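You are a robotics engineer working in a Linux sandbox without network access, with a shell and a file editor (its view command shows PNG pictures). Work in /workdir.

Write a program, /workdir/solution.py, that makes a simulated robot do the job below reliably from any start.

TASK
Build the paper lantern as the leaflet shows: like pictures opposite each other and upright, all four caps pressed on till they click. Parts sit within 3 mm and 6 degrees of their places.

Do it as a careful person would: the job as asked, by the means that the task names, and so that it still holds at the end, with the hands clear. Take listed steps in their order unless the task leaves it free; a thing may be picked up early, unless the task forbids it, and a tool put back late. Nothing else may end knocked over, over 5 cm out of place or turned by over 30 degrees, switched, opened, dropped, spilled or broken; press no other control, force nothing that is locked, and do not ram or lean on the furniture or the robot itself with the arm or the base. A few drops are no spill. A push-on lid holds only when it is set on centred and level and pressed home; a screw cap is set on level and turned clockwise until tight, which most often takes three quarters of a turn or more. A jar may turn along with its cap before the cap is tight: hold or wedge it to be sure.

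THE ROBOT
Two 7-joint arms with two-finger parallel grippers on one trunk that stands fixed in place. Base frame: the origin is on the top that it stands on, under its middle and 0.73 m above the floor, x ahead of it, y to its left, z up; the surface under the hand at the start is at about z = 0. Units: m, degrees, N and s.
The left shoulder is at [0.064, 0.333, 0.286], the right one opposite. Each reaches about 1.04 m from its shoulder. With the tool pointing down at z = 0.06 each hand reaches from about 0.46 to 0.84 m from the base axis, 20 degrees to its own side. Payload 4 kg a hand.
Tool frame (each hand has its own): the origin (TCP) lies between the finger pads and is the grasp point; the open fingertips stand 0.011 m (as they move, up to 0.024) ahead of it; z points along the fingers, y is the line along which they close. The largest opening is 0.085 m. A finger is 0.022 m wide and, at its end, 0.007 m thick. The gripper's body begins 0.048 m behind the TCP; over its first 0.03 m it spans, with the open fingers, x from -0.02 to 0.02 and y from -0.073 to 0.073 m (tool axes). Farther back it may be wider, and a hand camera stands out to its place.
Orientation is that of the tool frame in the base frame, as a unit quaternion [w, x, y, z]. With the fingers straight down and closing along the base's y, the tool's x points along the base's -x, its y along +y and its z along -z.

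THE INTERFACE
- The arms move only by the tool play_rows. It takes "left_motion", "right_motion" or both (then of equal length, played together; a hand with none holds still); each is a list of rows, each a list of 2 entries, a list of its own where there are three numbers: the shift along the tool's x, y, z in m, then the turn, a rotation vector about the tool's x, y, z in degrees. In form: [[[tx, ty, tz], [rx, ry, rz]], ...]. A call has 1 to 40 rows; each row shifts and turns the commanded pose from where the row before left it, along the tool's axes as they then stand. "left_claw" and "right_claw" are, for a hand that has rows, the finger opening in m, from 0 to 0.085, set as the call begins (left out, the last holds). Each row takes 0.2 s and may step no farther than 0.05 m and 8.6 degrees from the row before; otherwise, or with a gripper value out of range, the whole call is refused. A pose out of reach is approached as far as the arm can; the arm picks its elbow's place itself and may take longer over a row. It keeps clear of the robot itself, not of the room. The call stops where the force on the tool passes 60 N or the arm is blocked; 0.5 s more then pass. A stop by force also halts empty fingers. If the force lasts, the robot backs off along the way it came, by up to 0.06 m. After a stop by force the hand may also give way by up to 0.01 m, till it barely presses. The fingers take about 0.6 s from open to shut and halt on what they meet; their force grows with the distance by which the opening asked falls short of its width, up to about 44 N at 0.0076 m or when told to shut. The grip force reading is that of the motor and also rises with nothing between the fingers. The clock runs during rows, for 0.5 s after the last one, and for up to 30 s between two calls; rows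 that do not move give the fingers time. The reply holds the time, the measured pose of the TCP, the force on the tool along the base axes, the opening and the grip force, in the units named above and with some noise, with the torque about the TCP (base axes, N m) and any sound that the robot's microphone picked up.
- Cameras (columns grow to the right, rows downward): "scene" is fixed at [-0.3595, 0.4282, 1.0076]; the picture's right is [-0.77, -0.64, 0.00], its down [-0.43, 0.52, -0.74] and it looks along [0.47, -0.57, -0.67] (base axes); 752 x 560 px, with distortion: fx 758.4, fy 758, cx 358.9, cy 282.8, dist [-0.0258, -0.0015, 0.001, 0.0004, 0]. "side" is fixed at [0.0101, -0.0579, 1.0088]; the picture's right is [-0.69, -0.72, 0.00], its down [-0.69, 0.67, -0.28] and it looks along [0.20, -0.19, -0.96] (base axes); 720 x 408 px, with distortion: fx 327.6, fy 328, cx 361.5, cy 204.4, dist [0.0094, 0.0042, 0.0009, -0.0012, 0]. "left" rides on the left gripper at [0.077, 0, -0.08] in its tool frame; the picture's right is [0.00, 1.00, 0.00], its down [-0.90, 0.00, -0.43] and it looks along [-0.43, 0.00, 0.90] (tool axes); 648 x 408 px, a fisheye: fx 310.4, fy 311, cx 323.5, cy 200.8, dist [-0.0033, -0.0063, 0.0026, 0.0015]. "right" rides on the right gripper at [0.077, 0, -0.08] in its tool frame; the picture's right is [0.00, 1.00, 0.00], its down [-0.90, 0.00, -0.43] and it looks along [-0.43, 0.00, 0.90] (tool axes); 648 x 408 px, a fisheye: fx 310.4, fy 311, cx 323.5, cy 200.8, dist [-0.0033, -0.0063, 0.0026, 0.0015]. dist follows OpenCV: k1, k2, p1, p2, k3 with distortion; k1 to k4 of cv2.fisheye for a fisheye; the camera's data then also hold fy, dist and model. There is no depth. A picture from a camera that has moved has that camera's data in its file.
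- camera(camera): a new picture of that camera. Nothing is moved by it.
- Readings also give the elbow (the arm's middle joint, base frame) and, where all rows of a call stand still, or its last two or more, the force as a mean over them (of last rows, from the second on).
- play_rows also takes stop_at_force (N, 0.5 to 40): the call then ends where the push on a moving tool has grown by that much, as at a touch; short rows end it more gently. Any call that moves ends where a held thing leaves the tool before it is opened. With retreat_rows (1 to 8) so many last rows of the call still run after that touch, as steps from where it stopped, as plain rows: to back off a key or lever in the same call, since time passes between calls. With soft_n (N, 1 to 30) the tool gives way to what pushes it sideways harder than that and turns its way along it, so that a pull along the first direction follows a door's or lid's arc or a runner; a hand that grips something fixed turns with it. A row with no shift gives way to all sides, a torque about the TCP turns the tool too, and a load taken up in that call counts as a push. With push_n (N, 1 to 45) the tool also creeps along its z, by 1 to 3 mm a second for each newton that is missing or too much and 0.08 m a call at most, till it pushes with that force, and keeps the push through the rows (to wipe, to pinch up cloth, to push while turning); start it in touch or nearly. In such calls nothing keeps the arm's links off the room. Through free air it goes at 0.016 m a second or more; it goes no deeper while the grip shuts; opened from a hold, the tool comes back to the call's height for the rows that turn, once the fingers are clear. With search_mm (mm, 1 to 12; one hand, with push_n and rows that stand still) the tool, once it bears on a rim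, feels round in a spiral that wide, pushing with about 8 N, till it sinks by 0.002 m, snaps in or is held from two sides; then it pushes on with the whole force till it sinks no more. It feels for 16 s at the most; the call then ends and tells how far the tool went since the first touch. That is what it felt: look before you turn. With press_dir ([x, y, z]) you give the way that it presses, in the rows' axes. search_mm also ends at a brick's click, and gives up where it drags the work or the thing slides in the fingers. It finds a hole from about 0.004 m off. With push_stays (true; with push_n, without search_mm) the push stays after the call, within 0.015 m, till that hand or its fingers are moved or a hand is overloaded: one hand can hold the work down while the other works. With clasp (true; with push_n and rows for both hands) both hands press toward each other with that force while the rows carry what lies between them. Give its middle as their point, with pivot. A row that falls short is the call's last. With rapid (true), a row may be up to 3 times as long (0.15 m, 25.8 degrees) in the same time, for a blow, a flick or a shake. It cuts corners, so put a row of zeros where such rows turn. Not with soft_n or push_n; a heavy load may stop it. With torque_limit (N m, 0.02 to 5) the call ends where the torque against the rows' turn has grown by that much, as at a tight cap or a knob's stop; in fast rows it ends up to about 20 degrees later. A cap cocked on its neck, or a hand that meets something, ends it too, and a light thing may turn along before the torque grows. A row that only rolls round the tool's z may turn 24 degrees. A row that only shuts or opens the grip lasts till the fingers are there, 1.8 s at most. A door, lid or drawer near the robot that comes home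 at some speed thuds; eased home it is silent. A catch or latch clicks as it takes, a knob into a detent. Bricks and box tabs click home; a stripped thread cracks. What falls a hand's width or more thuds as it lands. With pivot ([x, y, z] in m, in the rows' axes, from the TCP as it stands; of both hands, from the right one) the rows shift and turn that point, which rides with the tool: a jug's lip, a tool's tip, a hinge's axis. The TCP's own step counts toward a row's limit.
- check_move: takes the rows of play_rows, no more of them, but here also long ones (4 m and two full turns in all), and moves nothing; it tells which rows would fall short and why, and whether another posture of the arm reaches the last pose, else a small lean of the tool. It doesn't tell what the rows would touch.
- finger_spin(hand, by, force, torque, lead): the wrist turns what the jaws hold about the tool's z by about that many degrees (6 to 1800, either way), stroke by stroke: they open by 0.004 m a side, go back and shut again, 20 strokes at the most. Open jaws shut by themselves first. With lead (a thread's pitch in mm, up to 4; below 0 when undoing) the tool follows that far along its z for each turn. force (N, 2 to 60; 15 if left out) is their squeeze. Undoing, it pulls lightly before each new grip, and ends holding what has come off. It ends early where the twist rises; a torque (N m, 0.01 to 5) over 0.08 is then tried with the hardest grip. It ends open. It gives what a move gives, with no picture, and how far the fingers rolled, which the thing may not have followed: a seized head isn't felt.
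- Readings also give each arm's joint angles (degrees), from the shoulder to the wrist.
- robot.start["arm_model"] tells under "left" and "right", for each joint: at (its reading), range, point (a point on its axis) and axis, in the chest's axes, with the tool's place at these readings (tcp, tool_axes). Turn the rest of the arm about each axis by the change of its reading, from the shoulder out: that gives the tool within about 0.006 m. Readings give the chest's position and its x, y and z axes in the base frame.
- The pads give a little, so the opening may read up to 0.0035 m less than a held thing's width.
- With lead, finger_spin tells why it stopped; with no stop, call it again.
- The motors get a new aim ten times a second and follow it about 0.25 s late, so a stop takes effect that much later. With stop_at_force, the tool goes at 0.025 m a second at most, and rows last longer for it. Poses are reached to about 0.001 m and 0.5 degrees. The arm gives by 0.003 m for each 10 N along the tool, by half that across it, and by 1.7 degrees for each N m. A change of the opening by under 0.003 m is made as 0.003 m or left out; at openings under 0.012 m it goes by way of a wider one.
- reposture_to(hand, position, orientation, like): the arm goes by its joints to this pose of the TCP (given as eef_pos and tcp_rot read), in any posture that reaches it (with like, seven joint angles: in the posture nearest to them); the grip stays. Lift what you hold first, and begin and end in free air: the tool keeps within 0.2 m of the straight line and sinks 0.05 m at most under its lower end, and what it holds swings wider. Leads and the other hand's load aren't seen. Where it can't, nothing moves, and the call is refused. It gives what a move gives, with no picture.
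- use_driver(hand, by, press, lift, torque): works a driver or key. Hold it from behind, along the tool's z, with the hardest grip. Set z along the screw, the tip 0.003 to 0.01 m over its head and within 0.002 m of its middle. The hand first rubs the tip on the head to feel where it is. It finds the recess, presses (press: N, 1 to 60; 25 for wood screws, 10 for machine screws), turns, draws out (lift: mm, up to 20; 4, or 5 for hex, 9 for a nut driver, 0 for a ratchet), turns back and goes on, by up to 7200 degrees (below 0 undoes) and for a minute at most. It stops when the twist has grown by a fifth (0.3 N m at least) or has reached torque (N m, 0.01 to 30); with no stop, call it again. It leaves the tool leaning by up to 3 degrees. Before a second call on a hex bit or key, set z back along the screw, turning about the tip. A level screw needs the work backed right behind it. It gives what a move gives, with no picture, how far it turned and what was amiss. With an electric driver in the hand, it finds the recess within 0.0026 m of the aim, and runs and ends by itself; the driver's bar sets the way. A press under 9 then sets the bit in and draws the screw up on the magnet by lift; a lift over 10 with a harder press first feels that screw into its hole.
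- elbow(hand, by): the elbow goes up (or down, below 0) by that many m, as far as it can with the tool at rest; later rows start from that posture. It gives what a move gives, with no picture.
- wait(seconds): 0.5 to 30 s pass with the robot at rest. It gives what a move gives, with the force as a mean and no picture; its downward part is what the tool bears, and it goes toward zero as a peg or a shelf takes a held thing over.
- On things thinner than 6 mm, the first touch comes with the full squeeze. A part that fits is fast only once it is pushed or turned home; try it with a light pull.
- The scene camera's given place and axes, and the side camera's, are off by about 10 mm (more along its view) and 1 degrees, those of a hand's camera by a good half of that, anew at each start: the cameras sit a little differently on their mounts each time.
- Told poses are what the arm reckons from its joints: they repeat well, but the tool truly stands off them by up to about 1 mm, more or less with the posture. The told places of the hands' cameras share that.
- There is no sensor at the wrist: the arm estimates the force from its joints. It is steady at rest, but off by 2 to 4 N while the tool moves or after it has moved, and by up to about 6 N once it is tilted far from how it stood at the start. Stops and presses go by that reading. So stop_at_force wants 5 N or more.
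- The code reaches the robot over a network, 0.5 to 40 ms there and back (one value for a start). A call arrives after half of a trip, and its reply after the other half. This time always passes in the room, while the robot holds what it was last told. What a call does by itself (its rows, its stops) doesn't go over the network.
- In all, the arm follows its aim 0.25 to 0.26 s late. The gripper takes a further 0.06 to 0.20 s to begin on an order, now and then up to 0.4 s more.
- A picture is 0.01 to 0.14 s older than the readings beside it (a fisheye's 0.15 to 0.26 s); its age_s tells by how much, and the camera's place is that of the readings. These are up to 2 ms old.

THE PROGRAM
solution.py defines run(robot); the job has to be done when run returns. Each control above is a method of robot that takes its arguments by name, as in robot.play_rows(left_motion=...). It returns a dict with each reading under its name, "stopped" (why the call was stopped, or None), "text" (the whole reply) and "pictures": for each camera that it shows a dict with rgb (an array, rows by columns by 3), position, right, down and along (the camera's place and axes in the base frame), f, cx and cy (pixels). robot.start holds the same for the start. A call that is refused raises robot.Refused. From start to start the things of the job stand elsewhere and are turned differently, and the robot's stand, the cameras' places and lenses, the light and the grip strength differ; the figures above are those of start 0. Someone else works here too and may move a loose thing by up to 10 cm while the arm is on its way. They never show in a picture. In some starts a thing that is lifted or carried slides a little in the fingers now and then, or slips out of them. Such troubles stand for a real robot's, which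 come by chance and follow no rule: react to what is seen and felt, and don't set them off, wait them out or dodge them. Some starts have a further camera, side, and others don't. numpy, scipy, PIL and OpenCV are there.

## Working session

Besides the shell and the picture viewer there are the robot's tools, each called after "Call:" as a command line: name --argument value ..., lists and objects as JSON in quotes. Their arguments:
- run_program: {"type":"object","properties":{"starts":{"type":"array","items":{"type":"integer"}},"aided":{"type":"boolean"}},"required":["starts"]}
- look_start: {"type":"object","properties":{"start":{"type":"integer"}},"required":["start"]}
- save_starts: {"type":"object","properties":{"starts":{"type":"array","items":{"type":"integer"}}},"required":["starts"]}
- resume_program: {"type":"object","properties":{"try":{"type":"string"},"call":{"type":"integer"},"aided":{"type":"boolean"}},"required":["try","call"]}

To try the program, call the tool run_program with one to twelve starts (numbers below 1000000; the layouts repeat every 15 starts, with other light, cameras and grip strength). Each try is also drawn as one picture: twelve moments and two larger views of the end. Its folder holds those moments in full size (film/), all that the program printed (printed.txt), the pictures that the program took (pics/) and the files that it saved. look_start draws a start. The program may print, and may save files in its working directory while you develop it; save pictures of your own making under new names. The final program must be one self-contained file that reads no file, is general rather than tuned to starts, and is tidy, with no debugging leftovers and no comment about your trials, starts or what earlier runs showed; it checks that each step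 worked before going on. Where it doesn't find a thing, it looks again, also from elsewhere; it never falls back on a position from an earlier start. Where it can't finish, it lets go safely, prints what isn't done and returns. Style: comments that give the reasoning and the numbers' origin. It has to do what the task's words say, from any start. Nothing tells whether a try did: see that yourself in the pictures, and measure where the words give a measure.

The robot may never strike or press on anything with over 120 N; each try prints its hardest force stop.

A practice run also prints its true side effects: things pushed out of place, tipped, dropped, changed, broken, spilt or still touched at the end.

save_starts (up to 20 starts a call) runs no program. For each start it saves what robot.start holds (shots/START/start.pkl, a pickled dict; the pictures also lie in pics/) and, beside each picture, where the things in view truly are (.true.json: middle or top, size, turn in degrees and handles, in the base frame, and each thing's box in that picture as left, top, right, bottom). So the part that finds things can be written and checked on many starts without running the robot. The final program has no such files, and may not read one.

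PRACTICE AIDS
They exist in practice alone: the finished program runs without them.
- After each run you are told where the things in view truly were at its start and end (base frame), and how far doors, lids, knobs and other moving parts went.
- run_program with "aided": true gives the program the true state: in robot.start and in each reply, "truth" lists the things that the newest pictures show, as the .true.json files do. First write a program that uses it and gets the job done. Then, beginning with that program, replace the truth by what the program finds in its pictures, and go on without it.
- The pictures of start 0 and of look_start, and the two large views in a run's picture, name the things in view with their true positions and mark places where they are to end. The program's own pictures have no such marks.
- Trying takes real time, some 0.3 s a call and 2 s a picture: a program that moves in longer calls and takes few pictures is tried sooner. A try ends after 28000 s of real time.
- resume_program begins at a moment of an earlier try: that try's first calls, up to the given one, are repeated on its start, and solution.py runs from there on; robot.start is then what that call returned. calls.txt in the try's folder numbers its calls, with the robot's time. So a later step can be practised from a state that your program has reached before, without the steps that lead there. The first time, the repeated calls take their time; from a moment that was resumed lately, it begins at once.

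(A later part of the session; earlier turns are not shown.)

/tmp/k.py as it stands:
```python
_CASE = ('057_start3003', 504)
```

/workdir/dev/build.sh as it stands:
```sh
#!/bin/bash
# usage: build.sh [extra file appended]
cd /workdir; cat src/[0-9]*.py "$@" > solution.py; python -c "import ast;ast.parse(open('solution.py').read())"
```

```bash
cd /workdir && OPENBLAS_NUM_THREADS=1 python dev/judge.py 081 170 | grep -v "CHECK\|left the tool\|heard" | cut -c1-200; grep -c "fit_face" runs/081_*/printed.txt; grep -h "fit_face" runs/081_*/printed.txt | awk '{print $4}' | sort -n | head -5 | tr '\n' ' '; grep "^MOVE\|Going" runs/081_start2043/printed.txt | tail -5; grep "heard" runs/081_start2043/printed.txt | cut -c1-200; grep -n "press" runs/081_start2043/log.txt | cut -c1-170 | head -24
```

```text
== 081_start2038 OK ['real time 761 s, cpu 87 s']
    The lantern is built.
== 081_start2039 OK ['real time 785 s, cpu 104 s']
    The lantern is built.
== 081_start2040 OK ['real time 909 s, cpu 169 s']
    Going on after this: the cap is not where it was
    Going on after this: no free path for the left hand
    The lantern is built.
== 081_start2041 OK ['real time 823 s, cpu 112 s']
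    Going on after this: the panel is not where it was
    Going on after this: the panel is not where it was
    The lantern is built.
== 081_start2042 OK ['real time 774 s, cpu 110 s']
    The lantern is built.
== 081_start2043 OK ['real time 786 s, cpu 91 s']
    The lantern is built.
== 081_start2044 OK ['real time 864 s, cpu 140 s']
    Going on after this: the left arm cannot bring the panel to its place that way
    Going on after this: the fingers did not get hold of the crown
    The lantern is built.
== 081_start2045 OK ['real time 745 s, cpu 81 s']
    The lantern is built.
runs/081_start2038/printed.txt:9
runs/081_start2039/printed.txt:8
runs/081_start2040/printed.txt:8
runs/081_start2041/printed.txt:6
runs/081_start2042/printed.txt:13
runs/081_start2043/printed.txt:10
runs/081_start2044/printed.txt:8
runs/081_start2045/printed.txt:8
0.59 0.59 0.60 0.61 0.62 MOVE [633] t=808 left crown [0.51  0.351 0.   ] to base cost 2 lean 0/0 cpu 1.4
MOVE [680] t=865 left cap [0.639 0.173 0.   ] to base cost 1 lean 0/0 cpu 1.7
MOVE [738] t=934 right cap [ 0.636  0.056 -0.   ] to base cost 0 lean 0/0 cpu 7.7
MOVE [800] t=1010 right cap [ 0.618 -0.008  0.   ] to base cost 0 lean 0/0 cpu 1.2
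MOVE [856] t=1064 left cap [ 0.409 -0.129  0.   ] to base cost 0 lean 0/0 cpu 0.8
  [735] t=930.8 play_rows  ['heard: snap'] [0.4378, 0.0919, 0.2148] F [-0.4, -0.7, 16.0] 0.0 32.6
  [792] t=1001.0 play_rows  ['heard: snap'] [0.5428, 0.0457, 0.2164] F [-2.4, 0.4, 2.8] 0.0 32.6
  [853] t=1060.5 play_rows  ['heard: snap'] [0.4981, -0.0603, 0.2147] F [-1.0, -0.3, 18.7] 0.0 33.1
  [916] t=1129.1 play_rows  ['heard: snap'] [0.3912, -0.0148, 0.2147] F [-1.1, -0.5, 13.0] 0.0 33.1
542:727 922.3 l command<press<advance 3 [0. 0. 0.] 0.0 -> [0.4366, 0.0924, 0.2407] lean 0.3 yaw 90.0 F [-0.9, 0.2, -0.9] op 0.0 31.0 q [31, 22, -2, 92, 1, 66, -123] 
544:729 924.1 l command<feel<press 3 [ 0.1  0.1 11.2]  -> [0.4368, 0.0927, 0.2206] lean 0.4 yaw 89.4 F [-0.2, -0.5, 0.4] op 0.0 31.7 q [31, 23, -2, 94, 1, 64, -123] 
545:730 925.2 l command<press<advance 3 [0. 0. 0.]  -> [0.4368, 0.0927, 0.2211] lean 0.4 yaw 89.5 F [-0.2, -0.6, 0.4] op 0.0 31.1 q [31, 23, -2, 94, 1, 64, -123] 
546:731 926.4 l command<press<advance 3 [-0.5  0.2  3. ]  -> [0.4376, 0.0918, 0.218] lean 0.3 yaw 90.0 F [0.2, -0.9, 0.2] op 0.0 31.0 q [31, 23, -2, 94, 1, 62, -123] 
547:732 927.5 l command<press<advance 3 [ 0.4 -0.6  3. ]  -> [0.4367, 0.0925, 0.216] lean 0.3 yaw 90.0 F [-0.3, -0.6, 2.8] op 0.0 33.0 q [31, 23, -2, 94, 1, 62, -123] 
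548:733 928.6 l command<press<advance 3 [-0.3  0.3  3. ]  -> [0.4372, 0.0913, 0.2157] lean 0.4 yaw 90.0 F [-0.5, 0.1, 7.3] op 0.0 32.9 q [31, 23, -2, 94, 1, 62, -123] 
549:734 929.7 l command<press<advance 3 [ 0.9 -0.2  3. ]  -> [0.4375, 0.0917, 0.2155] lean 0.4 yaw 89.4 F [-0.5, -0.2, 12.5] op 0.0 33.0 q [31, 23, -2, 94, 1, 62, -123] 
550:735 930.8 l command<press<advance 3 [ 0.5 -0.5  3. ]  -> [0.4378, 0.0919, 0.2148] lean 0.2 yaw 89.8 F [-0.4, -0.7, 16.0] op 0.0 32.6 q [31, 24, -2, 94, 1, 62, -123] 
551:736 931.9 l command<press<advance 3 [ 0.3 -0.8  3. ]  -> [0.4377, 0.0918, 0.2147] lean 0.3 yaw 89.8 F [-0.5, -0.5, 22.4] op 0.0 32.9 q [31, 24, -2, 94, 1, 62, -123] 
552:737 933.0 l command<press<advance 3 [ 0.4 -0.7  3. ]  -> [0.4377, 0.092, 0.2146] lean 0.5 yaw 89.8 F [-0.4, -0.6, 27.3] op 0.0 33.1 q [31, 23, -2, 95, 1, 62, -123] 
553:738 934.3 l command<straight<press 4 [  0.1   0.4 -51. ]  -> [0.4353, 0.0931, 0.2513] lean 0.6 yaw 90.0 F [1.0, -0.3, 0.0] op 0.0 31.0 q [31, 22, -2, 90, 1, 69, -123]
590:787 995.9 r command<press<advance 3 [0. 0. 0.] 0.0 -> [0.5433, 0.0452, 0.241] lean 0.1 yaw 29.9 F [-1.5, -0.1, 0.2] op 0.0 31.9 q [31, 46, -17, 50, 12, 85, -14] 
592:789 997.7 r command<feel<press 3 [-0.  -0.3 11. ]  -> [0.5434, 0.0458, 0.2213] lean 0.2 yaw 29.9 F [-1.9, -0.9, 0.6] op 0.0 31.8 q [31, 47, -17, 52, 12, 82, -14] 
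593:790 998.8 r command<press<advance 3 [0. 0. 0.]  -> [0.5433, 0.0458, 0.2214] lean 0.1 yaw 29.9 F [-1.9, -1.1, 0.4] op 0.0 30.9 q [31, 47, -17, 52, 12, 82, -14] 
594:791 999.9 r command<press<advance 3 [-0.4 -0.   3. ]  -> [0.5432, 0.0458, 0.2183] lean 0.1 yaw 29.9 F [-2.2, -0.6, 0.0] op 0.0 31.4 q [31, 47, -17, 53, 12, 81, -14] 
595:792 1001.0 r command<press<advance 3 [-0.3  0.   3. ]  -> [0.5428, 0.0457, 0.2164] lean 0.1 yaw 29.9 F [-2.4, 0.4, 2.8] op 0.0 32.6 q [31, 47, -16, 54, 12, 81, -14] 
596:793 1002.1 r command<press<advance 3 [0.1 0.1 3. ]  -> [0.5436, 0.0461, 0.2161] lean 0.3 yaw 29.9 F [-3.3, -0.7, 6.8] op 0.0 32.9 q [31, 47, -16, 54, 12, 81, -14] 
597:794 1003.2 r command<press<advance 3 [-0.8  0.1  3. ]  -> [0.5431, 0.0457, 0.216] lean 0.5 yaw 29.9 F [-3.0, -0.5, 10.4] op 0.0 32.5 q [31, 47, -17, 54, 12, 80, -14] 
598:795 1004.3 r command<press<advance 3 [-0.2 -0.   3. ]  -> [0.5433, 0.0459, 0.216] lean 0.1 yaw 29.9 F [-2.6, -0.9, 13.0] op 0.0 33.1 q [31, 47, -16, 54, 12, 81, -14] 
599:796 1005.4 r command<press<advance 3 [-0.5  0.   3. ]  -> [0.5435, 0.0461, 0.2159] lean 0.2 yaw 29.9 F [-2.9, -1.2, 15.3] op 0.0 32.4 q [31, 47, -16, 54, 12, 81, -15]
600:797 1006.5 r command<press<advance 3 [-0.8  0.1  3. ]  -> [0.5435, 0.0462, 0.2159] lean 0.5 yaw 29.9 F [-2.5, -1.1, 20.4] op 0.0 32.9 q [31, 47, -16, 54, 12, 80, -15]
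601:798 1007.6 r command<press<advance 3 [-0.8  0.2  3. ]  -> [0.5432, 0.0463, 0.2158] lean 0.4 yaw 29.8 F [0.1, -1.0, 24.4] op 0.0 33.2 q [31, 47, -16, 54, 12, 80, -14] 
602:799 1008.7 r command<press<advance 3 [-0.6  0.5  3. ]  -> [0.5431, 0.0458, 0.2158] lean 0.5 yaw 29.8 F [0.4, -0.4, 26.6] op 0.0 33.1 q [31, 47, -16, 54, 12, 80, -14] 
603:800 1010.0 r command<straight<press 4 [  0.4  -0.2 -57. ]  -> [0.5413, 0.0443, 0.2513] lean 1.3 yaw 29.8 F [-1.9, 1.0, 0.2] op 0.0 31.2 q [32, 47, -16, 47, 11, 89, -1
```

```bash
cd /workdir && for r in runs/*_start*; do f=$r/printed.txt; [ -f $f ] || continue; s=${r##*start}; if [ $s -lt 3000 ] && ! grep -q "NOTE\|DROP" $f; then n=$(grep -c "slipped out" $f); k=$(grep -o "the [a-z]* slipped out" $f | awk '{print $2}' | tr '\n' ' '); e=$(grep -h "The lantern is built\|Cannot finish\|^Not done" $f | head -1 | cut -c1-70); c=$(wc -l < $r/calls.txt); [ $n -gt 0 ] && echo "${r#runs/} calls=$c $k | $e"; fi; done | tail -50; ls runs | awk -F_start '{print $1}' | uniq -c | awk '$1>=4{printf "%s:%s ",$2,$1}'; cat dev/drop.py
```

```text
017_start19 calls=329 panel  | 
020_start32 calls=435 post  | Cannot finish: a part is missing
020_start37 calls=822 panel  | The lantern is built.
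023_start37 calls=971 cap  | Cannot finish: neither arm can bring the cap to its place
023_start45 calls=955 cap cap  | Cannot finish: neither arm can bring the cap to its place
023_start46 calls=1179 cap cap  | The lantern is built.
023_start48 calls=899 crown cap  | Cannot finish: a cap is nowhere to be seen
023_start52 calls=959 crown  | The lantern is built.
024_start3 calls=204 panel  | Cannot finish: the right hand was stopped: stopped in row 3 (right han
026_start61 calls=458 panel  | Cannot finish: neither arm can bring the panel to its place
028_start1001 calls=817 crown  | Cannot finish: a crown is nowhere to be seen
028_start1003 calls=888 panel  | The lantern is built.
028_start1004 calls=904 post  | The lantern is built.
028_start1005 calls=1224 cap  | The lantern is built.
032_start2000 calls=458 panel  | Cannot finish: neither arm can bring the panel to its place
032_start2001 calls=553 post panel  | Cannot finish: neither arm can bring the panel to its place
039_start2012 calls=899 cap  | The lantern is built.
048_start1012 calls=1151 panel cap  | The lantern is built.
048_start1013 calls=1009 post  | The lantern is built.
049_start1009 calls=830 crown crown  | Cannot finish: a crown is nowhere to be seen
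053_start2022 calls=998 cap  | The lantern is built.
009:8 017:12 019:5 020:6 021:8 022:8 023:8 026:8 028:8 029:4 030:8 032:8 039:8 048:8 053:8 057:8 078:4 079:4 080:6 081:8 

# ===== development: let parts fall on purpose =====
import zlib as _zl
_DROP = {'rng': None, 'count': 0}
_play = Hand.play
def _dropping(self, rows, opening=None, **guards):
    if _DROP['rng'] is None:
        _DROP['rng'] = np.random.default_rng(_zl.crc32(str(self.cell.robot.start['left_joint angles']).encode() + self.cell.robot.start['pictures']['scene']['rgb'].tobytes()[:5000]))
    names = [_sys._getframe(i).f_code.co_name for i in (1, 2, 3)]
    if self.held is not None and names == ['travel', 'go', 'deliver'] and not self.held.strayed and _DROP['count'] < _MOST:
        kind = self.held.kind
        if _DROP['rng'].uniform() < _CHANCE.get(kind, 0):
            k = int(_DROP['rng'].uniform(0.05, 0.9) * len(rows)); _DROP['count'] += 1
            _play(self, rows[:k]) if k else None
            print('NOTE dropping', kind, 'at', place_of(self.tool), 'call', _LOG['spy'].n)
            try: return _play(self, rows[k:k + 3] + [STILL] * 2, HANDLING[kind].width + 0.008)
            finally:
                _LOG['spy'].r.wait(seconds=2)
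                print('NOTE lies', [(x['centre'], x['tilt']) for x in _LOG['spy'].r.camera(camera='scene').get('truth') or [] if _NAMES[kind] in x['name'] and 'rack' not in x['name'] and not any(length(t.middle - x['centre']) < 0.008 for t in self.cell.all(kind))])
    return _play(self, rows, opening, **guards)
Hand.play = _droppingbash: runs/017_start15/calls.txt: No such file or directory
bash: runs/017_start17/calls.txt: No such file or directory
bash: runs/017_start20/calls.txt: No such file or directory
bash: runs/017_start21/calls.txt: No such file or directory
```

```bash
cd /workdir && echo "
_CHANCE, _MOST = {'candle': 0.1, 'post': 0.1, 'panel': 0.12, 'crown': 0.6, 'cap': 0.25}, 3" > /tmp/k.py && dev/build.sh dev/trace.py dev/drop.py /tmp/k.py
```

```text
(no output)
```

Call:
run_program --starts '[3008,3009,3010,3011,3012,3013,3014,3015]' --aided true

```text
start 3008: the program ran to its end; ended at 1889 s after 1336 calls; force stops 0; side effects: none; picture: runs/082_start3008/film.png
truly, at the start (base frame, m): lantern base middle [0.155, -0.179, 0.013], turned 5.0 degrees; battery candle middle [0.012, -0.128, 0.036], turned 60.0 degrees; grooved post middle [0.322, -0.449, 0.095], turned -93.0 degrees; grooved post middle [0.319, -0.499, 0.095], turned -3.0 degrees; grooved post middle [0.316, -0.548, 0.095], turned -93.0 degrees; grooved post middle [0.313, -0.598, 0.095], turned 177.0 degrees; toadstool panel middle [0.177, 0.03, 0.071], turned -105.0 degrees; fir panel middle [0.22, 0.018, 0.071], turned -105.0 degrees; toadstool panel middle [0.307, -0.005, 0.071], turned -105.0 degrees; fir panel middle [0.264, 0.006, 0.071], turned -105.0 degrees; crown frame middle [0.166, -0.621, 0.006], turned -92.0 degrees; post cap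 middle [0.097, 0.043, 0.011], turned 124.0 degrees; post cap middle [0.156, -0.393, 0.011], turned 160.0 degrees; post cap middle [0.221, -0.34, 0.011], turned -11.0 degrees; post cap middle [-0.015, -0.251, 0.011], turned 71.0 degrees; paper lantern leaflet middle [0.492, -0.348, 0.133], turned -97.0 degrees
truly, at the end (base frame, m): lantern base middle [0.155, -0.179, 0.013], turned 5.0 degrees; battery candle middle [0.155, -0.18, 0.052], turned 63.0 degrees; grooved post middle [0.217, -0.232, 0.097], turned 95.0 degrees; grooved post middle [0.102, -0.242, 0.097], turned 4.0 degrees; grooved post middle [0.092, -0.126, 0.097], turned -85.0 degrees; grooved post middle [0.207, -0.117, 0.097], turned -175.0 degrees; toadstool panel middle [0.149, -0.121, 0.091], turned -175.0 degrees; fir panel middle [0.096, -0.184, 0.091], turned -85.0 degrees; toadstool panel middle [0.16, -0.237, 0.091], turned -175.0 degrees; fir panel middle [0.212, -0.175, 0.091], turned -85.0 degrees; crown frame middle [0.155, -0.178, 0.163], turned 5.0 degrees; post cap middle [0.207, -0.117, 0.18], turned 99.0 degrees; post cap middle [0.217, -0.232, 0.18], turned 164.0 degrees; post cap middle [0.092, -0.126, 0.18], turned -30.0 degrees; post cap middle [0.102, -0.242, 0.18], turned 51.0 degrees

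start 3009: the program ran to its end; ended at 681 s after 544 calls; force stops 0; side effects: none; picture: runs/082_start3009/film.png
truly, at the start (base frame, m): lantern base middle [0.512, -0.057, 0.013], turned -75.0 degrees; battery candle middle [0.661, -0.127, 0.036], turned -7.0 degrees; grooved post middle [0.309, 0.137, 0.095], turned 73.0 degrees; grooved post middle [0.324, 0.185, 0.095], turned 163.0 degrees; grooved post middle [0.338, 0.233, 0.095], turned 73.0 degrees; grooved post middle [0.353, 0.281, 0.095], turned -17.0 degrees; toadstool panel middle [0.438, -0.26, 0.071], turned 93.0 degrees; fir panel middle [0.394, -0.263, 0.071], turned 93.0 degrees; toadstool panel middle [0.304, -0.268, 0.071], turned 93.0 degrees; fir panel middle [0.349, -0.265, 0.071], turned 93.0 degrees; crown frame middle [0.487, 0.253, 0.006], turned 8.0 degrees; post cap middle [0.615, 0.299, 0.011], turned 11.0 degrees; post cap middle [0.547, 0.127, 0.011], turned 114.0 degrees; post cap middle [0.6, 0.102, 0.011], turned -14.0 degrees; post cap middle [0.493, 0.08, 0.011], turned 6.0 degrees; panel rack middle [0.373, -0.264, 0.014], turned 93.0 degrees
truly, at the end (base frame, m): lantern base middle [0.512, -0.057, 0.013], turned -75.0 degrees; battery candle middle [0.511, -0.057, 0.052], turned 10.0 degrees; grooved post middle [0.441, -0.015, 0.097], turned -75.0 degrees; grooved post middle [0.553, 0.014, 0.097], turned -165.0 degrees; grooved post middle [0.583, -0.098, 0.097], turned 105.0 degrees; grooved post middle [0.471, -0.128, 0.097], turned 14.0 degrees; toadstool panel middle [0.55, -0.222, 0.003], turned 105.0 degrees; fir panel middle [0.39, -0.262, 0.071], turned 94.0 degrees; toadstool panel middle [0.311, -0.067, 0.003], turned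 -1.0 degrees; fir panel middle [0.345, -0.266, 0.071], turned 94.0 degrees; crown frame middle [0.487, 0.253, 0.006], turned 8.0 degrees; post cap middle [0.615, 0.299, 0.011], turned 11.0 degrees; post cap middle [0.547, 0.127, 0.011], turned 114.0 degrees; post cap middle [0.6, 0.102, 0.011], turned -14.0 degrees; post cap middle [0.493, 0.08, 0.011], turned 6.0 degrees

start 3010: the program ran to its end; ended at 873 s after 668 calls; force stops 0; side effects: none; picture: runs/082_start3010/film.png
truly, at the start (base frame, m): lantern base middle [0.221, -0.105, 0.013], turned -5.0 degrees; battery candle middle [0.09, -0.098, 0.036], turned 118.0 degrees; grooved post middle [0.354, -0.318, 0.095], turned -97.0 degrees; grooved post middle [0.348, -0.368, 0.095], turned -7.0 degrees; grooved post middle [0.343, -0.418, 0.095], turned -97.0 degrees; grooved post middle [0.337, -0.467, 0.095], turned 173.0 degrees; toadstool panel middle [0.156, 0.078, 0.071], turned -72.0 degrees; fir panel middle [0.199, 0.093, 0.071], turned -72.0 degrees; toadstool panel middle [0.284, 0.121, 0.071], turned -72.0 degrees; fir panel middle [0.242, 0.107, 0.071], turned -72.0 degrees; crown frame middle [0.189, -0.524, 0.006], turned 26.0 degrees; post cap middle [0.069, -0.155, 0.011], turned 77.0 degrees; post cap middle [-0.004, -0.251, 0.011], turned -174.0 degrees; post cap middle [-0.017, -0.349, 0.011], turned 29.0 degrees; post cap middle [0.258, -0.308, 0.011], turned 138.0 degrees; paper lantern leaflet middle [0.516, -0.106, 0.133], turned -96.0 degrees
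truly, at the end (base frame, m): lantern base middle [0.221, -0.105, 0.013], turned -5.0 degrees; battery candle middle [0.221, -0.105, 0.052], turned 145.0 degrees; grooved post middle [0.158, -0.157, 0.097], turned -5.0 degrees; grooved post middle [0.273, -0.167, 0.097], turned 85.0 degrees; grooved post middle [0.284, -0.052, 0.097], turned 175.0 degrees; grooved post middle [0.167, -0.042, 0.097], turned -95.0 degrees; toadstool panel middle [0.279, -0.11, 0.091], turned -95.0 degrees; fir panel middle [0.217, 0.02, 0.031], turned -35.0 degrees; toadstool panel middle [0.163, -0.1, 0.091], turned -94.0 degrees; fir panel middle [0.215, -0.162, 0.091], turned 175.0 degrees; crown frame middle [0.189, -0.524, 0.006], turned 26.0 degrees; post cap middle [0.069, -0.155, 0.011], turned 77.0 degrees; post cap middle [-0.004, -0.251, 0.011], turned -174.0 degrees; post cap middle [-0.017, -0.349, 0.011], turned 29.0 degrees; post cap middle [0.258, -0.308, 0.011], turned 138.0 degrees

start 3011: the program ran to its end; ended at 854 s after 668 calls; force stops 0; side effects: none; picture: runs/082_start3011/film.png
truly, at the start (base frame, m): lantern base middle [0.393, -0.286, 0.013], turned -143.0 degrees; battery candle middle [0.594, -0.252, 0.036], turned 111.0 degrees; grooved post middle [0.272, -0.157, 0.095], turned 137.0 degrees; grooved post middle [0.235, -0.123, 0.095], turned -133.0 degrees; grooved post middle [0.199, -0.089, 0.095], turned 137.0 degrees; grooved post middle [0.163, -0.055, 0.095], turned 47.0 degrees; toadstool panel middle [0.566, -0.392, 0.071], turned 138.0 degrees; fir panel middle [0.536, -0.425, 0.071], turned 138.0 degrees; toadstool panel middle [0.476, -0.491, 0.071], turned 138.0 degrees; fir panel middle [0.506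, -0.458, 0.071], turned 138.0 degrees; crown frame middle [0.284, 0.045, 0.006], turned -154.0 degrees; post cap middle [0.323, -0.404, 0.011], turned 21.0 degrees; post cap middle [0.643, -0.182, 0.011], turned -65.0 degrees; post cap middle [0.428, -0.059, 0.011], turned -98.0 degrees; post cap middle [0.535, -0.127, 0.011], turned 129.0 degrees; paper lantern leaflet middle [0.266, -0.551, 0.133], turned 140.0 degrees
truly, at the end (base frame, m): lantern base middle [0.393, -0.286, 0.013], turned -143.0 degrees; battery candle middle [0.393, -0.285, 0.052], turned 118.0 degrees; grooved post middle [0.381, -0.367, 0.097], turned 37.0 degrees; grooved post middle [0.312, -0.274, 0.097], turned -53.0 degrees; grooved post middle [0.404, -0.205, 0.097], turned -143.0 degrees; grooved post middle [0.474, -0.297, 0.097], turned 128.0 degrees; toadstool panel middle [0.589, -0.282, 0.003], turned 160.0 degrees; fir panel middle [0.535, -0.426, 0.071], turned 137.0 degrees; toadstool panel middle [0.359, -0.24, 0.091], turned -143.0 degrees; fir panel middle [0.505, -0.459, 0.071], turned 137.0 degrees; crown frame middle [0.284, 0.045, 0.006], turned -154.0 degrees; post cap middle [0.323, -0.404, 0.011], turned 21.0 degrees; post cap middle [0.643, -0.182, 0.011], turned -65.0 degrees; post cap middle [0.428, -0.059, 0.011], turned -98.0 degrees; post cap middle [0.535, -0.127, 0.011], turned 129.0 degrees; paper lantern leaflet middle [0.266, -0.551, 0.133], turned 140.0 degrees

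start 3012: the program ran to its end; ended at 1010 s after 775 calls; force stops 0; side effects: none; picture: runs/082_start3012/film.png
truly, at the start (base frame, m): lantern base middle [0.365, -0.311, 0.013], turned -145.0 degrees; battery candle middle [0.244, -0.467, 0.036], turned 170.0 degrees; grooved post middle [0.51, -0.366, 0.095], turned -39.0 degrees; grooved post middle [0.549, -0.397, 0.095], turned 51.0 degrees; grooved post middle [0.588, -0.429, 0.095], turned -39.0 degrees; grooved post middle [0.627, -0.46, 0.095], turned -129.0 degrees; toadstool panel middle [0.073, -0.155, 0.071], turned -45.0 degrees; fir panel middle [0.104, -0.123, 0.071], turned -45.0 degrees; toadstool panel middle [0.168, -0.059, 0.071], turned -45.0 degrees; fir panel middle [0.136, -0.091, 0.071], turned -45.0 degrees; crown frame middle [0.498, -0.623, 0.006], turned 58.0 degrees; post cap middle [0.014, -0.235, 0.011], turned -78.0 degrees; post cap middle [0.236, -0.24, 0.011], turned 60.0 degrees; post cap middle [0.189, -0.408, 0.011], turned 144.0 degrees; post cap middle [0.276, -0.557, 0.011], turned 78.0 degrees; paper lantern leaflet middle [0.61, -0.157, 0.133], turned -32.0 degrees
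truly, at the end (base frame, m): lantern base middle [0.365, -0.311, 0.013], turned -145.0 degrees; battery candle middle [0.366, -0.31, 0.052], turned -156.0 degrees; grooved post middle [0.284, -0.296, 0.097], turned -54.0 degrees; grooved post middle [0.351, -0.391, 0.097], turned 35.0 degrees; grooved post middle [0.379, -0.23, 0.097], turned -145.0 degrees; grooved post middle [0.446, -0.325, 0.097], turned 125.0 degrees; toadstool panel middle [0.332, -0.262, 0.091], turned 35.0 degrees; fir panel middle [0.107, -0.12, 0.071], turned -45.0 degrees; toadstool panel middle [0.446, -0.18, 0.042], turned -32.0 degrees; fir panel middle [0.139, -0.088, 0.071], turned -45.0 degrees; crown frame middle [0.498, -0.623, 0.006], turned 58.0 degrees; post cap middle [0.014, -0.235, 0.011], turned -78.0 degrees; post cap middle [0.236, -0.24, 0.011], turned 60.0 degrees; post cap middle [0.189, -0.408, 0.011], turned 144.0 degrees; post cap middle [0.276, -0.557, 0.011], turned 78.0 degrees

start 3013: the program ran to its end; ended at 1590 s after 1154 calls; force stops 0; side effects: none; picture: runs/082_start3013/film.png
truly, at the start (base frame, m): lantern base middle [0.419, -0.026, 0.013], turned -153.0 degrees; battery candle middle [0.648, -0.116, 0.036], turned -33.0 degrees; grooved post middle [0.352, 0.154, 0.095], turned 88.0 degrees; grooved post middle [0.354, 0.204, 0.095], turned 178.0 degrees; grooved post middle [0.355, 0.254, 0.095], turned 88.0 degrees; grooved post middle [0.357, 0.304, 0.095], turned -2.0 degrees; toadstool panel middle [0.572, -0.233, 0.071], turned 95.0 degrees; fir panel middle [0.527, -0.238, 0.071], turned 95.0 degrees; toadstool panel middle [0.438, -0.246, 0.071], turned 95.0 degrees; fir panel middle [0.482,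 -0.242, 0.071], turned 95.0 degrees; crown frame middle [0.546, 0.299, 0.006], turned -64.0 degrees; post cap middle [0.629, 0.076, 0.011], turned -90.0 degrees; post cap middle [0.561, 0.015, 0.011], turned 172.0 degrees; post cap middle [0.609, 0.03, 0.011], turned -119.0 degrees; post cap middle [0.416, 0.284, 0.011], turned -79.0 degrees; panel rack middle [0.507, -0.239, 0.014], turned 95.0 degrees
truly, at the end (base frame, m): lantern base middle [0.419, -0.026, 0.013], turned -153.0 degrees; battery candle middle [0.42, -0.026, 0.052], turned -6.0 degrees; grooved post middle [0.395, -0.103, 0.097], turned 27.0 degrees; grooved post middle [0.445, 0.053, 0.097], turned -153.0 degrees; grooved post middle [0.498, -0.05, 0.097], turned 117.0 degrees; grooved post middle [0.341, 0.0, 0.097], turned -63.0 degrees; toadstool panel middle [0.394, 0.026, 0.091], turned -153.0 degrees; fir panel middle [0.54, -0.168, 0.025], turned 176.0 degrees; toadstool panel middle [0.447, -0.076, 0.091], turned 27.0 degrees; fir panel middle [0.368, -0.051, 0.091], turned 118.0 degrees; crown frame middle [0.546, 0.299, 0.006], turned -64.0 degrees; post cap middle [0.629, 0.076, 0.011], turned -90.0 degrees; post cap middle [0.561, 0.015, 0.011], turned 172.0 degrees; post cap middle [0.609, 0.03, 0.011], turned -119.0 degrees; post cap middle [0.416, 0.284, 0.011], turned -79.0 degrees

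start 3014: the program ran to its end; ended at 1507 s after 1197 calls; force stops 0; side effects: none; picture: runs/082_start3014/film.png
truly, at the start (base frame, m): lantern base middle [0.49, -0.006, 0.013], turned 79.0 degrees; battery candle middle [0.652, -0.142, 0.036], turned -122.0 degrees; grooved post middle [0.435, 0.176, 0.095], turned 103.0 degrees; grooved post middle [0.424, 0.224, 0.095], turned -167.0 degrees; grooved post middle [0.413, 0.273, 0.095], turned 103.0 degrees; grooved post middle [0.401, 0.322, 0.095], turned 13.0 degrees; toadstool panel middle [0.549, -0.211, 0.071], turned 88.0 degrees; fir panel middle [0.504, -0.209, 0.071], turned 88.0 degrees; toadstool panel middle [0.414, -0.206, 0.071], turned 88.0 degrees; fir panel middle [0.459, -0.207, 0.071], turned 88.0 degrees; crown frame middle [0.573, 0.262, 0.006], turned -87.0 degrees; post cap middle [0.637, -0.239, 0.011], turned -95.0 degrees; post cap middle [0.618, 0.032, 0.011], turned 27.0 degrees; post cap middle [0.613, 0.093, 0.011], turned 63.0 degrees; post cap middle [0.357, 0.103, 0.011], turned -14.0 degrees; panel rack middle [0.484, -0.208, 0.014], turned 88.0 degrees
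truly, at the end (base frame, m): lantern base middle [0.49, -0.006, 0.013], turned 79.0 degrees; battery candle middle [0.491, -0.006, 0.052], turned -103.0 degrees; grooved post middle [0.558, 0.04, 0.097], turned 168.0 degrees; grooved post middle [0.445, 0.062, 0.097], turned -100.0 degrees; grooved post middle [0.536, -0.074, 0.097], turned 77.0 degrees; grooved post middle [0.422, -0.052, 0.097], turned -11.0 degrees; toadstool panel middle [0.548, -0.017, 0.091], turned 79.0 degrees; fir panel middle [0.502, 0.052, 0.091], turned 169.0 degrees; toadstool panel middle [0.434, 0.006, 0.091], turned 79.0 degrees; fir panel middle [0.478, -0.062, 0.091], turned 169.0 degrees; crown frame middle [0.491, -0.006, 0.163], turned 169.0 degrees; post cap middle [0.536, -0.074, 0.18], turned -76.0 degrees; post cap middle [0.558, 0.04, 0.18], turned 14.0 degrees; post cap middle [0.445, 0.062, 0.18], turned 48.0 degrees; post cap middle [0.422, -0.052, 0.18], turned -25.0 degrees

start 3015: the program ran to its end; ended at 752 s after 610 calls; force stops 0; side effects: none; picture: runs/082_start3015/film.png
truly, at the start (base frame, m): lantern base middle [0.272, -0.188, 0.013], turned -66.0 degrees; battery candle middle [0.03, -0.193, 0.036], turned 2.0 degrees; grooved post middle [0.343, -0.397, 0.095], turned -106.0 degrees; grooved post middle [0.329, -0.445, 0.095], turned -16.0 degrees; grooved post middle [0.315, -0.493, 0.095], turned -106.0 degrees; grooved post middle [0.301, -0.541, 0.095], turned 164.0 degrees; toadstool panel middle [0.201, 0.03, 0.071], turned -92.0 degrees; fir panel middle [0.246, 0.029, 0.071], turned -92.0 degrees; toadstool panel middle [0.336, 0.026, 0.071], turned -92.0 degrees; fir panel middle [0.291, 0.027, 0.071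], turned -92.0 degrees; crown frame middle [0.062, -0.575, 0.006], turned -9.0 degrees; post cap middle [0.059, -0.069, 0.011], turned -114.0 degrees; post cap middle [0.028, -0.255, 0.011], turned 112.0 degrees; post cap middle [0.17, -0.352, 0.011], turned 143.0 degrees; post cap middle [0.141, -0.434, 0.011], turned -18.0 degrees; lantern paper carton middle [0.55, -0.78, 0.018], turned -101.0 degrees
truly, at the end (base frame, m): lantern base middle [0.272, -0.188, 0.013], turned -66.0 degrees; battery candle middle [0.272, -0.188, 0.052], turned 26.0 degrees; grooved post middle [0.243, -0.264, 0.097], turned 25.0 degrees; grooved post middle [0.195, -0.159, 0.097], turned -66.0 degrees; grooved post middle [0.349, -0.216, 0.097], turned 114.0 degrees; grooved post middle [0.301, -0.111, 0.097], turned -156.0 degrees; toadstool panel middle [0.297, -0.24, 0.091], turned -155.0 degrees; fir panel middle [0.344, 0.184, 0.003], turned -13.0 degrees; toadstool panel middle [0.249, -0.134, 0.091], turned -156.0 degrees; fir panel middle [0.219, -0.211, 0.091], turned -66.0 degrees; crown frame middle [0.062, -0.575, 0.006], turned -9.0 degrees; post cap middle [0.059, -0.069, 0.011], turned -114.0 degrees; post cap middle [0.028, -0.255, 0.011], turned 112.0 degrees; post cap middle [0.17, -0.352, 0.011], turned 143.0 degrees; post cap middle [0.141, -0.434, 0.011], turned -18.0 degrees
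```

```bash
cd /workdir && for r in runs/082_*; do echo "== $r"; grep "^NOTE\|^Going\|^Cannot\|BUG\|is built\|real time" $r/printed.txt | cut -c1-150; done
```

```text
== runs/082_start3008
Going on after this: the panel slipped out of the left hand
NOTE dropping crown at [ 0.344 -0.394  0.236] call 691
NOTE lies [([0.289, -0.319, 0.019], 10)]
Going on after this: the crown slipped out of the right hand
NOTE dropping cap at [ 0.097 -0.236  0.233] call 810
NOTE lies [([0.102, -0.241, 0.182], 0)]
Going on after this: the cap slipped out of the right hand
NOTE dropping cap at [ 0.214 -0.316  0.214] call 1020
NOTE lies [([0.196, -0.322, 0.011], 88)]
Going on after this: the cap slipped out of the left hand
The lantern is built.
real time 1537 s, cpu 486 s
== runs/082_start3009
NOTE dropping post at [ 0.568 -0.009  0.236] call 193
NOTE lies [([0.612, -0.146, 0.026], 104)]
Going on after this: the post slipped out of the right hand
NOTE dropping panel at [ 0.481 -0.241  0.219] call 426
NOTE lies [([0.55, -0.222, 0.003], 90)]
Going on after this: the panel slipped out of the right hand
NOTE dropping panel at [ 0.295 -0.152  0.234] call 493
NOTE lies [([0.311, -0.067, 0.003], 90)]
Going on after this: the panel slipped out of the left hand
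Cannot finish: neither arm can bring the panel to its place
real time 492 s, cpu 64 s
== runs/082_start3010
NOTE dropping panel at [0.255 0.103 0.26 ] call 624
NOTE lies [([0.217, 0.02, 0.031], 91)]
Going on after this: the panel slipped out of the right hand
Cannot finish: neither arm can bring the panel to its place
real time 609 s, cpu 72 s
== runs/082_start3011
NOTE dropping post at [ 0.316 -0.139  0.231] call 185
NOTE lies [([0.296, -0.211, 0.01], 90)]
Going on after this: the post slipped out of the left hand
Going on after this: the post does not sit right
NOTE dropping panel at [ 0.543 -0.38   0.216] call 559
NOTE lies [([0.589, -0.282, 0.003], 90)]
Going on after this: the panel slipped out of the right hand
Cannot finish: neither arm can bring the panel to its place
real time 590 s, cpu 72 s
== runs/082_start3012
NOTE dropping post at [ 0.524 -0.344  0.218] call 238
NOTE lies [([0.431, -0.341, 0.036], 90)]
Going on after this: the post slipped out of the right hand
NOTE dropping panel at [ 0.417 -0.171  0.329] call 523
NOTE lies [([0.446, -0.18, 0.042], 51)]
Going on after this: the panel slipped out of the right hand
Cannot finish: neither arm can bring the panel to its place
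real time 718 s, cpu 113 s
== runs/082_start3013
NOTE dropping panel at [ 0.577 -0.007  0.295] call 580
NOTE lies [([0.557, -0.184, 0.031], 90)]
Going on after this: the panel slipped out of the right hand
Going on after this: the panel would not swing down and was laid back
Going on after this: every way with the panel has failed once
Going on after this: the panel lay awkwardly and had to be pushed aside
Cannot finish: a panel is nowhere to be seen
real time 1066 s, cpu 148 s
== runs/082_start3014
NOTE dropping post at [ 0.6   -0.02   0.228] call 280
NOTE lies [([0.559, -0.121, 0.03], 74)]
Going on after this: the post slipped out of the left hand
NOTE dropping post at [0.412 0.274 0.199] call 432
NOTE lies [([0.487, 0.37, 0.01], 90)]
Going on after this: the post slipped out of the left hand
NOTE dropping crown at [0.635 0.265 0.23 ] call 853
NOTE lies [([0.589, 0.252, 0.006], 0)]
Going on after this: the crown slipped out of the left hand
The lantern is built.
real time 1044 s, cpu 146 s
== runs/082_start3015
NOTE dropping panel at [0.248 0.03  0.33 ] call 505
NOTE lies [([0.344, 0.184, 0.003], 90)]
Going on after this: the panel slipped out of the left hand
Cannot finish: neither arm can bring the panel to its place
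real time 538 s, cpu 72 s
```

```bash
cd /workdir && cat src/65_clasp.py
```

```text
# ----------------------------------------------------------------------------- standing a panel up

LEANS = np.arange(-70, 71, 10)      # of a clasping hand, about the line between the fingertips
APART = 0.035       # so far beside the panel, one hand can come or go without the other
# The tool, from where its fingers bear. It is splayed a little, so that they bear near their tips.
FLANK = turn('y', 2) @ turn('z', 180) @ DOWN @ shift(0.011, 0, 0.002 - fingertips(0))
TWISTS = np.array([(-20, 10), (-10, 20), (20, -10), (10, -20), (-30, 0), (0, 30), (30, 0), (0, -30)])


def between(start, end, count):
    """So many states of a clasp, evenly from one to another."""
    step = step_between(start[0], end[0])
    return [(start[0] @ nudge(share * step), *(a + share * (b - a) for a, b in zip(start[1:], end[1:])))
            for share in np.linspace(0, 1, count)]


class Clasp:
    """One way to stand up a panel that has fallen flat, where no finger can get under it.

    The shut fingers of both hands press their sides on two opposite edges, near one end. The panel
    is lifted and swung down. It is too thin to stand alone, so it is leant on a post of the
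    lantern, where one hand can take it as usual.
    A hub is a pose midway between the fingertips, with x toward the left hand and z up. A state
    is a hub, the leans of both hands, and the gap asked for between fingers and panel.
    """

    def __init__(self, cell, panel, yaw, inset, slant, height, flip):
        self.cell, self.thing, self.seat, self.height = cell, panel, None, height
        self.span, side = (PANEL_HEIGHT, PANEL_WIDTH) if yaw else (PANEL_WIDTH, PANEL_HEIGHT)
        self.line = shift(z=PANEL_HEIGHT / 2) @ turn('y', yaw) @ shift(z=side / 2 - inset) @ turn('z', flip)
        self.hub, self.sense = panel.pose @ self.line @ turn('x', -self.tilt), np.sign(self.tilt)
        self.slant = slant * self.sense         # the tilt at which it will lean
        # The hub of the leaning panel, from the foot of what it leans on; x points away from that.
        self.propped = (shift(0.004 + inset * np.sin(np.radians(slant)), 0, (side - inset) * np.cos(np.radians(slant)))
                        @ turn('z', -90 * self.sense))
        self.swing = self.standing = None       # the hubs at which it is swung down and let go
        self.first = self.ready = self.twisted = None       # leans: at the table, and at both ends of a twist
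        self.range = None               # by so many degrees both hands can turn on from ready
        self.state = None               # as last commanded

    @property
    def tilt(self):
        """Degrees by which the panel is swung out from hanging straight down."""
        line = self.thing.pose @ self.line
        return np.degrees(np.arctan2(line[2, 1], line[2, 2]))

    @property
    def landing(self):
        return self.standing @ turn('x', self.slant) @ inverse(self.line)

    @property
    def cost(self):
        """Mainly the degrees by which the panel has to slip between the fingers, as it creeps toward their tips."""
        slip = abs(self.tilt - self.slant) - self.range - self.sense * np.mean(self.first - self.ready)
        return (slip + 0.3 * length(self.first - self.ready) + 15 * (self.twisted == self.ready).any()
                + 0.1 * apart(self.hub, self.swing)[1])

    def tools(self, hub, leans, gap):
        return [hub @ turn('x', lean) @ turn('z', yaw) @ shift(self.span / 2 + gap) @ FLANK
                for lean, yaw in zip(leans, (0, 180))]

    def over(self, hub):
        """A level hub over another, at the height at which the panel is carried and swung."""
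        return on_table(*hub[:2, 3], yaw_of(hub), self.height)

    # ---------------------------------------------------------------------------------- planning

    def free(self, leans, *stops):
        """For each left lean with each right one, whether both arms are free at all stops, each a hub and a gap."""
        free, balls = np.ones([len(some) for some in leans], bool), hand_balls(0)
        for hub, gap in stops:
            arms = []
            for axis, hand, tools in zip((1, 0), self.cell.hands, self.tools(hub, leans, gap)):
                allowed = hand.room([self.thing], planning=True).allows(tools, balls, 0)
                allowed &= gaps_to([self.thing], carry(tools, balls[:, :3]), balls[:, 3], table=False).min(1) > -0.002
                free &= np.expand_dims(allowed & ~np.array([hand.avoids(tool) for tool in tools]), axis)
                arms.append(hand.arm.balls(hand.arm.solve(tools), balls))
            if not free.any():
                break
            (left, radii), (right, _) = arms
            for at in map(tuple, np.argwhere(free)):
                free[at] = (length(left[at[0], :, None] - right[at[1]]) - radii[:, None] - radii).min() > 0.005
        return free

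    def pairs(self, *stops):
        """The leans of both hands that are free at all stops."""
        return {tuple(pair) for pair in LEANS[np.argwhere(self.free(np.array([LEANS] * 2), *stops))].tolist()}

    def clear(self, lines):
        """How far the panel is from other things, for poses of the line between the fingertips."""
        skin = carry(inverse(self.line), self.thing.skin(0.006))
        return gaps_to(self.cell.hands[0].room([self.thing]).things, carry(lines, skin), 0, table=False).min(-1)

    def spots(self):
        """Hubs at which the panel leans on the outer edge of a post, off its middle to leave room for a finger."""
        hubs = np.array([self.cell.base.pose @ turn('z', yaw) @ shift(CORNER + 0.01, CORNER + 0.01) @ turn('z', bearing)
                         @ shift(y=aside) @ self.propped for yaw, bearing, aside in
                         itertools.product(QUARTERS, range(5, 90, 20), (-0.025, 0.025))])
        hubs = hubs[np.abs(wrap(yaw_of(hubs) - yaw_of(self.hub))) < 130]
        for out in (0, 0.012):      # its foot has to reach the table even if it comes down a little farther out
            hubs = hubs[self.clear(hubs @ shift(y=self.sense * out) @ turn('x', self.slant)) > 0]
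        return hubs

    def options(self):
        """For each spot, its best few ways, as copies of this clasp. The carry is not tested here."""
        high = self.over(self.hub)
        firsts = self.pairs(*((shift(z=z) @ self.hub, 0.004) for z in (0.003, 0.05)), (high, 0), (high, APART))
        firsts = [np.array(pair) for pair in firsts if max(map(abs, pair)) <= 50]
        for self.standing in self.spots() if firsts else ():
            lasts = self.pairs((self.standing, 0.008), (self.over(self.standing), 0.008))
            ways = [copy.copy(self) for out in (0.06, 0.12) if lasts for _ in self.swings(firsts, lasts, out)]
            yield from sorted(ways, key=lambda way: way.cost)[:12:4]

    def swings(self, firsts, lasts, out):
        """Takes on each way to swing the panel down so far out from its spot, where the hands can have the lasts.

        The panel may come down by 20 degrees more than is needed, so their turn has to be able to end early.
        """
        self.swing = self.over(self.standing) @ shift(y=self.sense * out)
        if self.clear(self.swing @ turn('x', np.linspace(self.slant, 100 * self.sense, 6))).min() > 0.005:
            swung = self.pairs((self.swing, 0))
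            for self.ready, self.range in itertools.product(map(np.array, swung), (30, 40, 50, 60)):
                way = [tuple(self.ready - self.sense * turned) for turned in range(0, self.range + 1, 10)]
                twisted = [pair for pair in self.ready + TWISTS if tuple(pair) in swung]
                if twisted and swung.issuperset(way) and lasts.issuperset(way[-3:]):
                    self.twisted = twisted[0]
                    self.first = min(firsts, key=lambda pair: length(pair - self.ready - 20 * self.sense))
                    yield

    def carried(self):
        """States from over the lying panel to where it is swung."""
        return between((self.over(self.hub), self.first, 0), (self.swing, self.ready, 0), 9)

    def can_carry(self):
        """On the way the hands take their new leans, and the panel may turn with either of them."""
        states, tilt = self.carried()[1:], self.tilt
        lines = np.array([hub @ turn('x', tilt + leans - self.first) for hub, leans, _ in states])
        return self.clear(lines).min() > 0.002 and all(self.free(leans[:, None], (hub, 0)) for hub, leans, _ in states)

    # ------------------------------------------------------------------------------------ moving

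    def rows(self, states):
        ways = zip(*(self.tools(*state) for state in states))
        return {f'{hand.side}_motion': rows_through(way) for hand, way in zip(self.cell.hands, ways)}

    def can_follow(self, states):
        return 'every row is in reach' in self.cell.robot.check_move(**self.rows(states))['text']

    def move(self, hub=None, leans=None, gap=None):
        """Moves both hands as one. The arms are soft, so the squeeze is set by the gap that is asked for."""
        start = self.state
        self.state = end = tuple(old if new is None else new for old, new in zip(start, (hub, leans, gap)))
        step = step_between(start[0], end[0])
        count = int(max(length(step[:3]) / 0.008, np.degrees(length(step[3:])) / 2.5,
                        np.abs(end[1] - start[1]).max() / 3, abs(end[2] - start[2]) / 0.004))
        if self.cell.call('play_rows', **self.rows(between(start, end, min(count, 36) + 2) + [end] * 2))['stopped']:
            raise Trouble(f'the hands were stopped at the panel: {self.cell.readings["stopped"]}')

    @property
    def squeeze(self):
        """The force with which the hands press toward each other."""
        left, right = (np.array(hand.reading('contact_force')) for hand in self.cell.hands)
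        return (left - right) @ self.state[0][:3, 0] / 2

    @property
    def slack(self):
        """By how much the fingers are farther apart than the panel is wide."""
        left, right = (place_of(hand.tool @ inverse(FLANK)) for hand in self.cell.hands)
        return (left - right) @ self.state[0][:3, 0] - self.span

    def come(self):
        """Brings the hands over the panel, one after the other, and looks whether it is still there."""
        cell, last = self.cell, self.ready - self.sense * self.range
        self.state = self.over(self.hub), self.first, APART
        stops = [self.state, (self.hub, self.first, 0), *self.carried(), (self.swing, self.twisted, 0),
                 *between((self.swing, self.ready, 0), (self.swing, last, 0), 4), (self.standing, last, 0)]
        try:
            for hand, tool in zip(cell.hands, self.tools(*self.state)):
                hand.go(tool, 0, alone=hand is cell.hands[0])
                hand.settle(tool)
            if not self.can_follow(stops):
                raise OutOfReach('the arms cannot clasp the panel that way')
        except OutOfReach:
            for hand, tool in zip(cell.hands, self.tools(*self.state)):
                hand.barred.append(tool)
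            raise
        if not cell.verify([hand.steady_look() for hand in cell.hands], self.thing):
            raise Trouble('the panel is not where it was')
        self.hub = self.thing.pose @ self.line @ turn('x', -self.tilt)

    def take(self):
        """Sets the fingers down beside the panel, and closes in till they stop coming and 4 mm more on each side."""
        self.move(gap=0.005)
        self.move(shift(z=0.015) @ self.hub)
        for hand, tool in zip(self.cell.hands, self.tools(self.hub, self.first, 0.005)):
            hand.settle(shift(z=0.008) @ tool)
            hand.creep(shift(z=-0.006) @ tool, 2)
        self.state = self.hub, self.first, 0.005
        while self.slack - 2 * self.state[2] < 0.008 or self.slack > 0.002:
            if self.slack < -0.004 or self.squeeze > 15:
                raise Trouble('the panel is not between the hands')
            self.move(gap=self.state[2] - 0.001)

    def look(self, expected):
        """Finds how the clasped panel hangs, and where the fingers have crept to on it."""
        panel, hub, views = self.thing, self.state[0], [hand.look() for hand in self.cell.hands]
        ways = [(hub @ turn('x', tilt) @ inverse(self.line), (0.001, 0.003, 0.003, 8, 2, 2), 12)
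                for tilt in (expected, *self.sense * np.arange(-10, 155, 12))]
        if best_fit(views, [panel], self.cell.things, ways, ways[0][0] @ self.line, bonus=0.03) < 0.4:
            raise Trouble('the panel is not between the hands')
        self.line = inverse(panel.pose) @ hub @ turn('x', self.tilt)

    def can_end(self, leans):
        """Whether the hands can turn on to these leans and then bring the panel to its spot."""
        hubs = self.swing, self.over(self.standing), self.standing
        return self.free(leans[:, None], *((hub, 0) for hub in hubs)) and self.can_follow(
            [*between(self.state, (self.swing, leans, 0), 4), *((hub, leans, 0) for hub in hubs[1:])])

    def swing_down(self):
        """Friction keeps the clasped panel from swinging down, and the wrists can turn it part of the way only.

        But while the hands twist against each other their frictions cancel, and under a squeeze of
        7 N it sinks by about 20 degrees a stroke. Tells whether it came to its slant.
        """
        self.look(self.tilt + np.mean(self.ready - self.first))
        for _ in range(8):
            last = self.ready - self.tilt + self.slant
            if abs(self.tilt - self.slant) < self.range + 20 and self.can_end(last):
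                self.move(leans=last)
                self.look(self.slant)
                break
            while self.squeeze > 6.5 and self.state[2] < -0.002:
                self.move(gap=self.state[2] + 0.0005)
            self.move(leans=self.twisted)
            self.move(leans=self.ready)
            self.look(self.tilt - 20 * self.sense)
        return abs(self.tilt - self.slant) < 6

    def stand_up(self):
        self.cell.doubted = self.thing.middle
        self.come()
        try:
            self.take()
            self.move(self.over(self.hub))
            self.move(self.swing, self.ready)
            if not self.swing_down():
                self.cell.hands[0].barred.append(self.tools(self.swing, self.ready, 0)[0])
                self.move(leans=self.ready)
                self.move(self.over(self.hub), self.first)
                self.move(shift(z=0.012) @ self.hub)
                raise Trouble('the panel would not swing down and was laid back')
            self.move(self.over(self.standing))
            self.move(shift(z=0.002 - self.thing.lowest) @ self.state[0])
            self.thing.pose = self.state[0] @ turn('x', self.tilt) @ inverse(self.line)
            self.cell.doubted = self.thing.middle
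        finally:
            self.move(gap=0.008)
            self.move(self.over(self.state[0]))


def clasps(cell, panel):
    """The ways to stand a panel up: on its foot, or else on a side, from where one hand can still turn it upright.

    The fingers bear at least 25 mm from its middle; with less, its weight does not swing it down.
    """
    for yaw, inset in ((0, 0.02), (90, 0.02), (-90, 0.02), (0, 0.04)):
        options = [option for way in itertools.product((20, 12), (0.15, 0.23), (0, 180))
                   for option in Clasp(cell, panel, yaw, inset, *way).options()]
        yield from filter(Clasp.can_carry, sorted(options, key=lambda option: option.cost))
```

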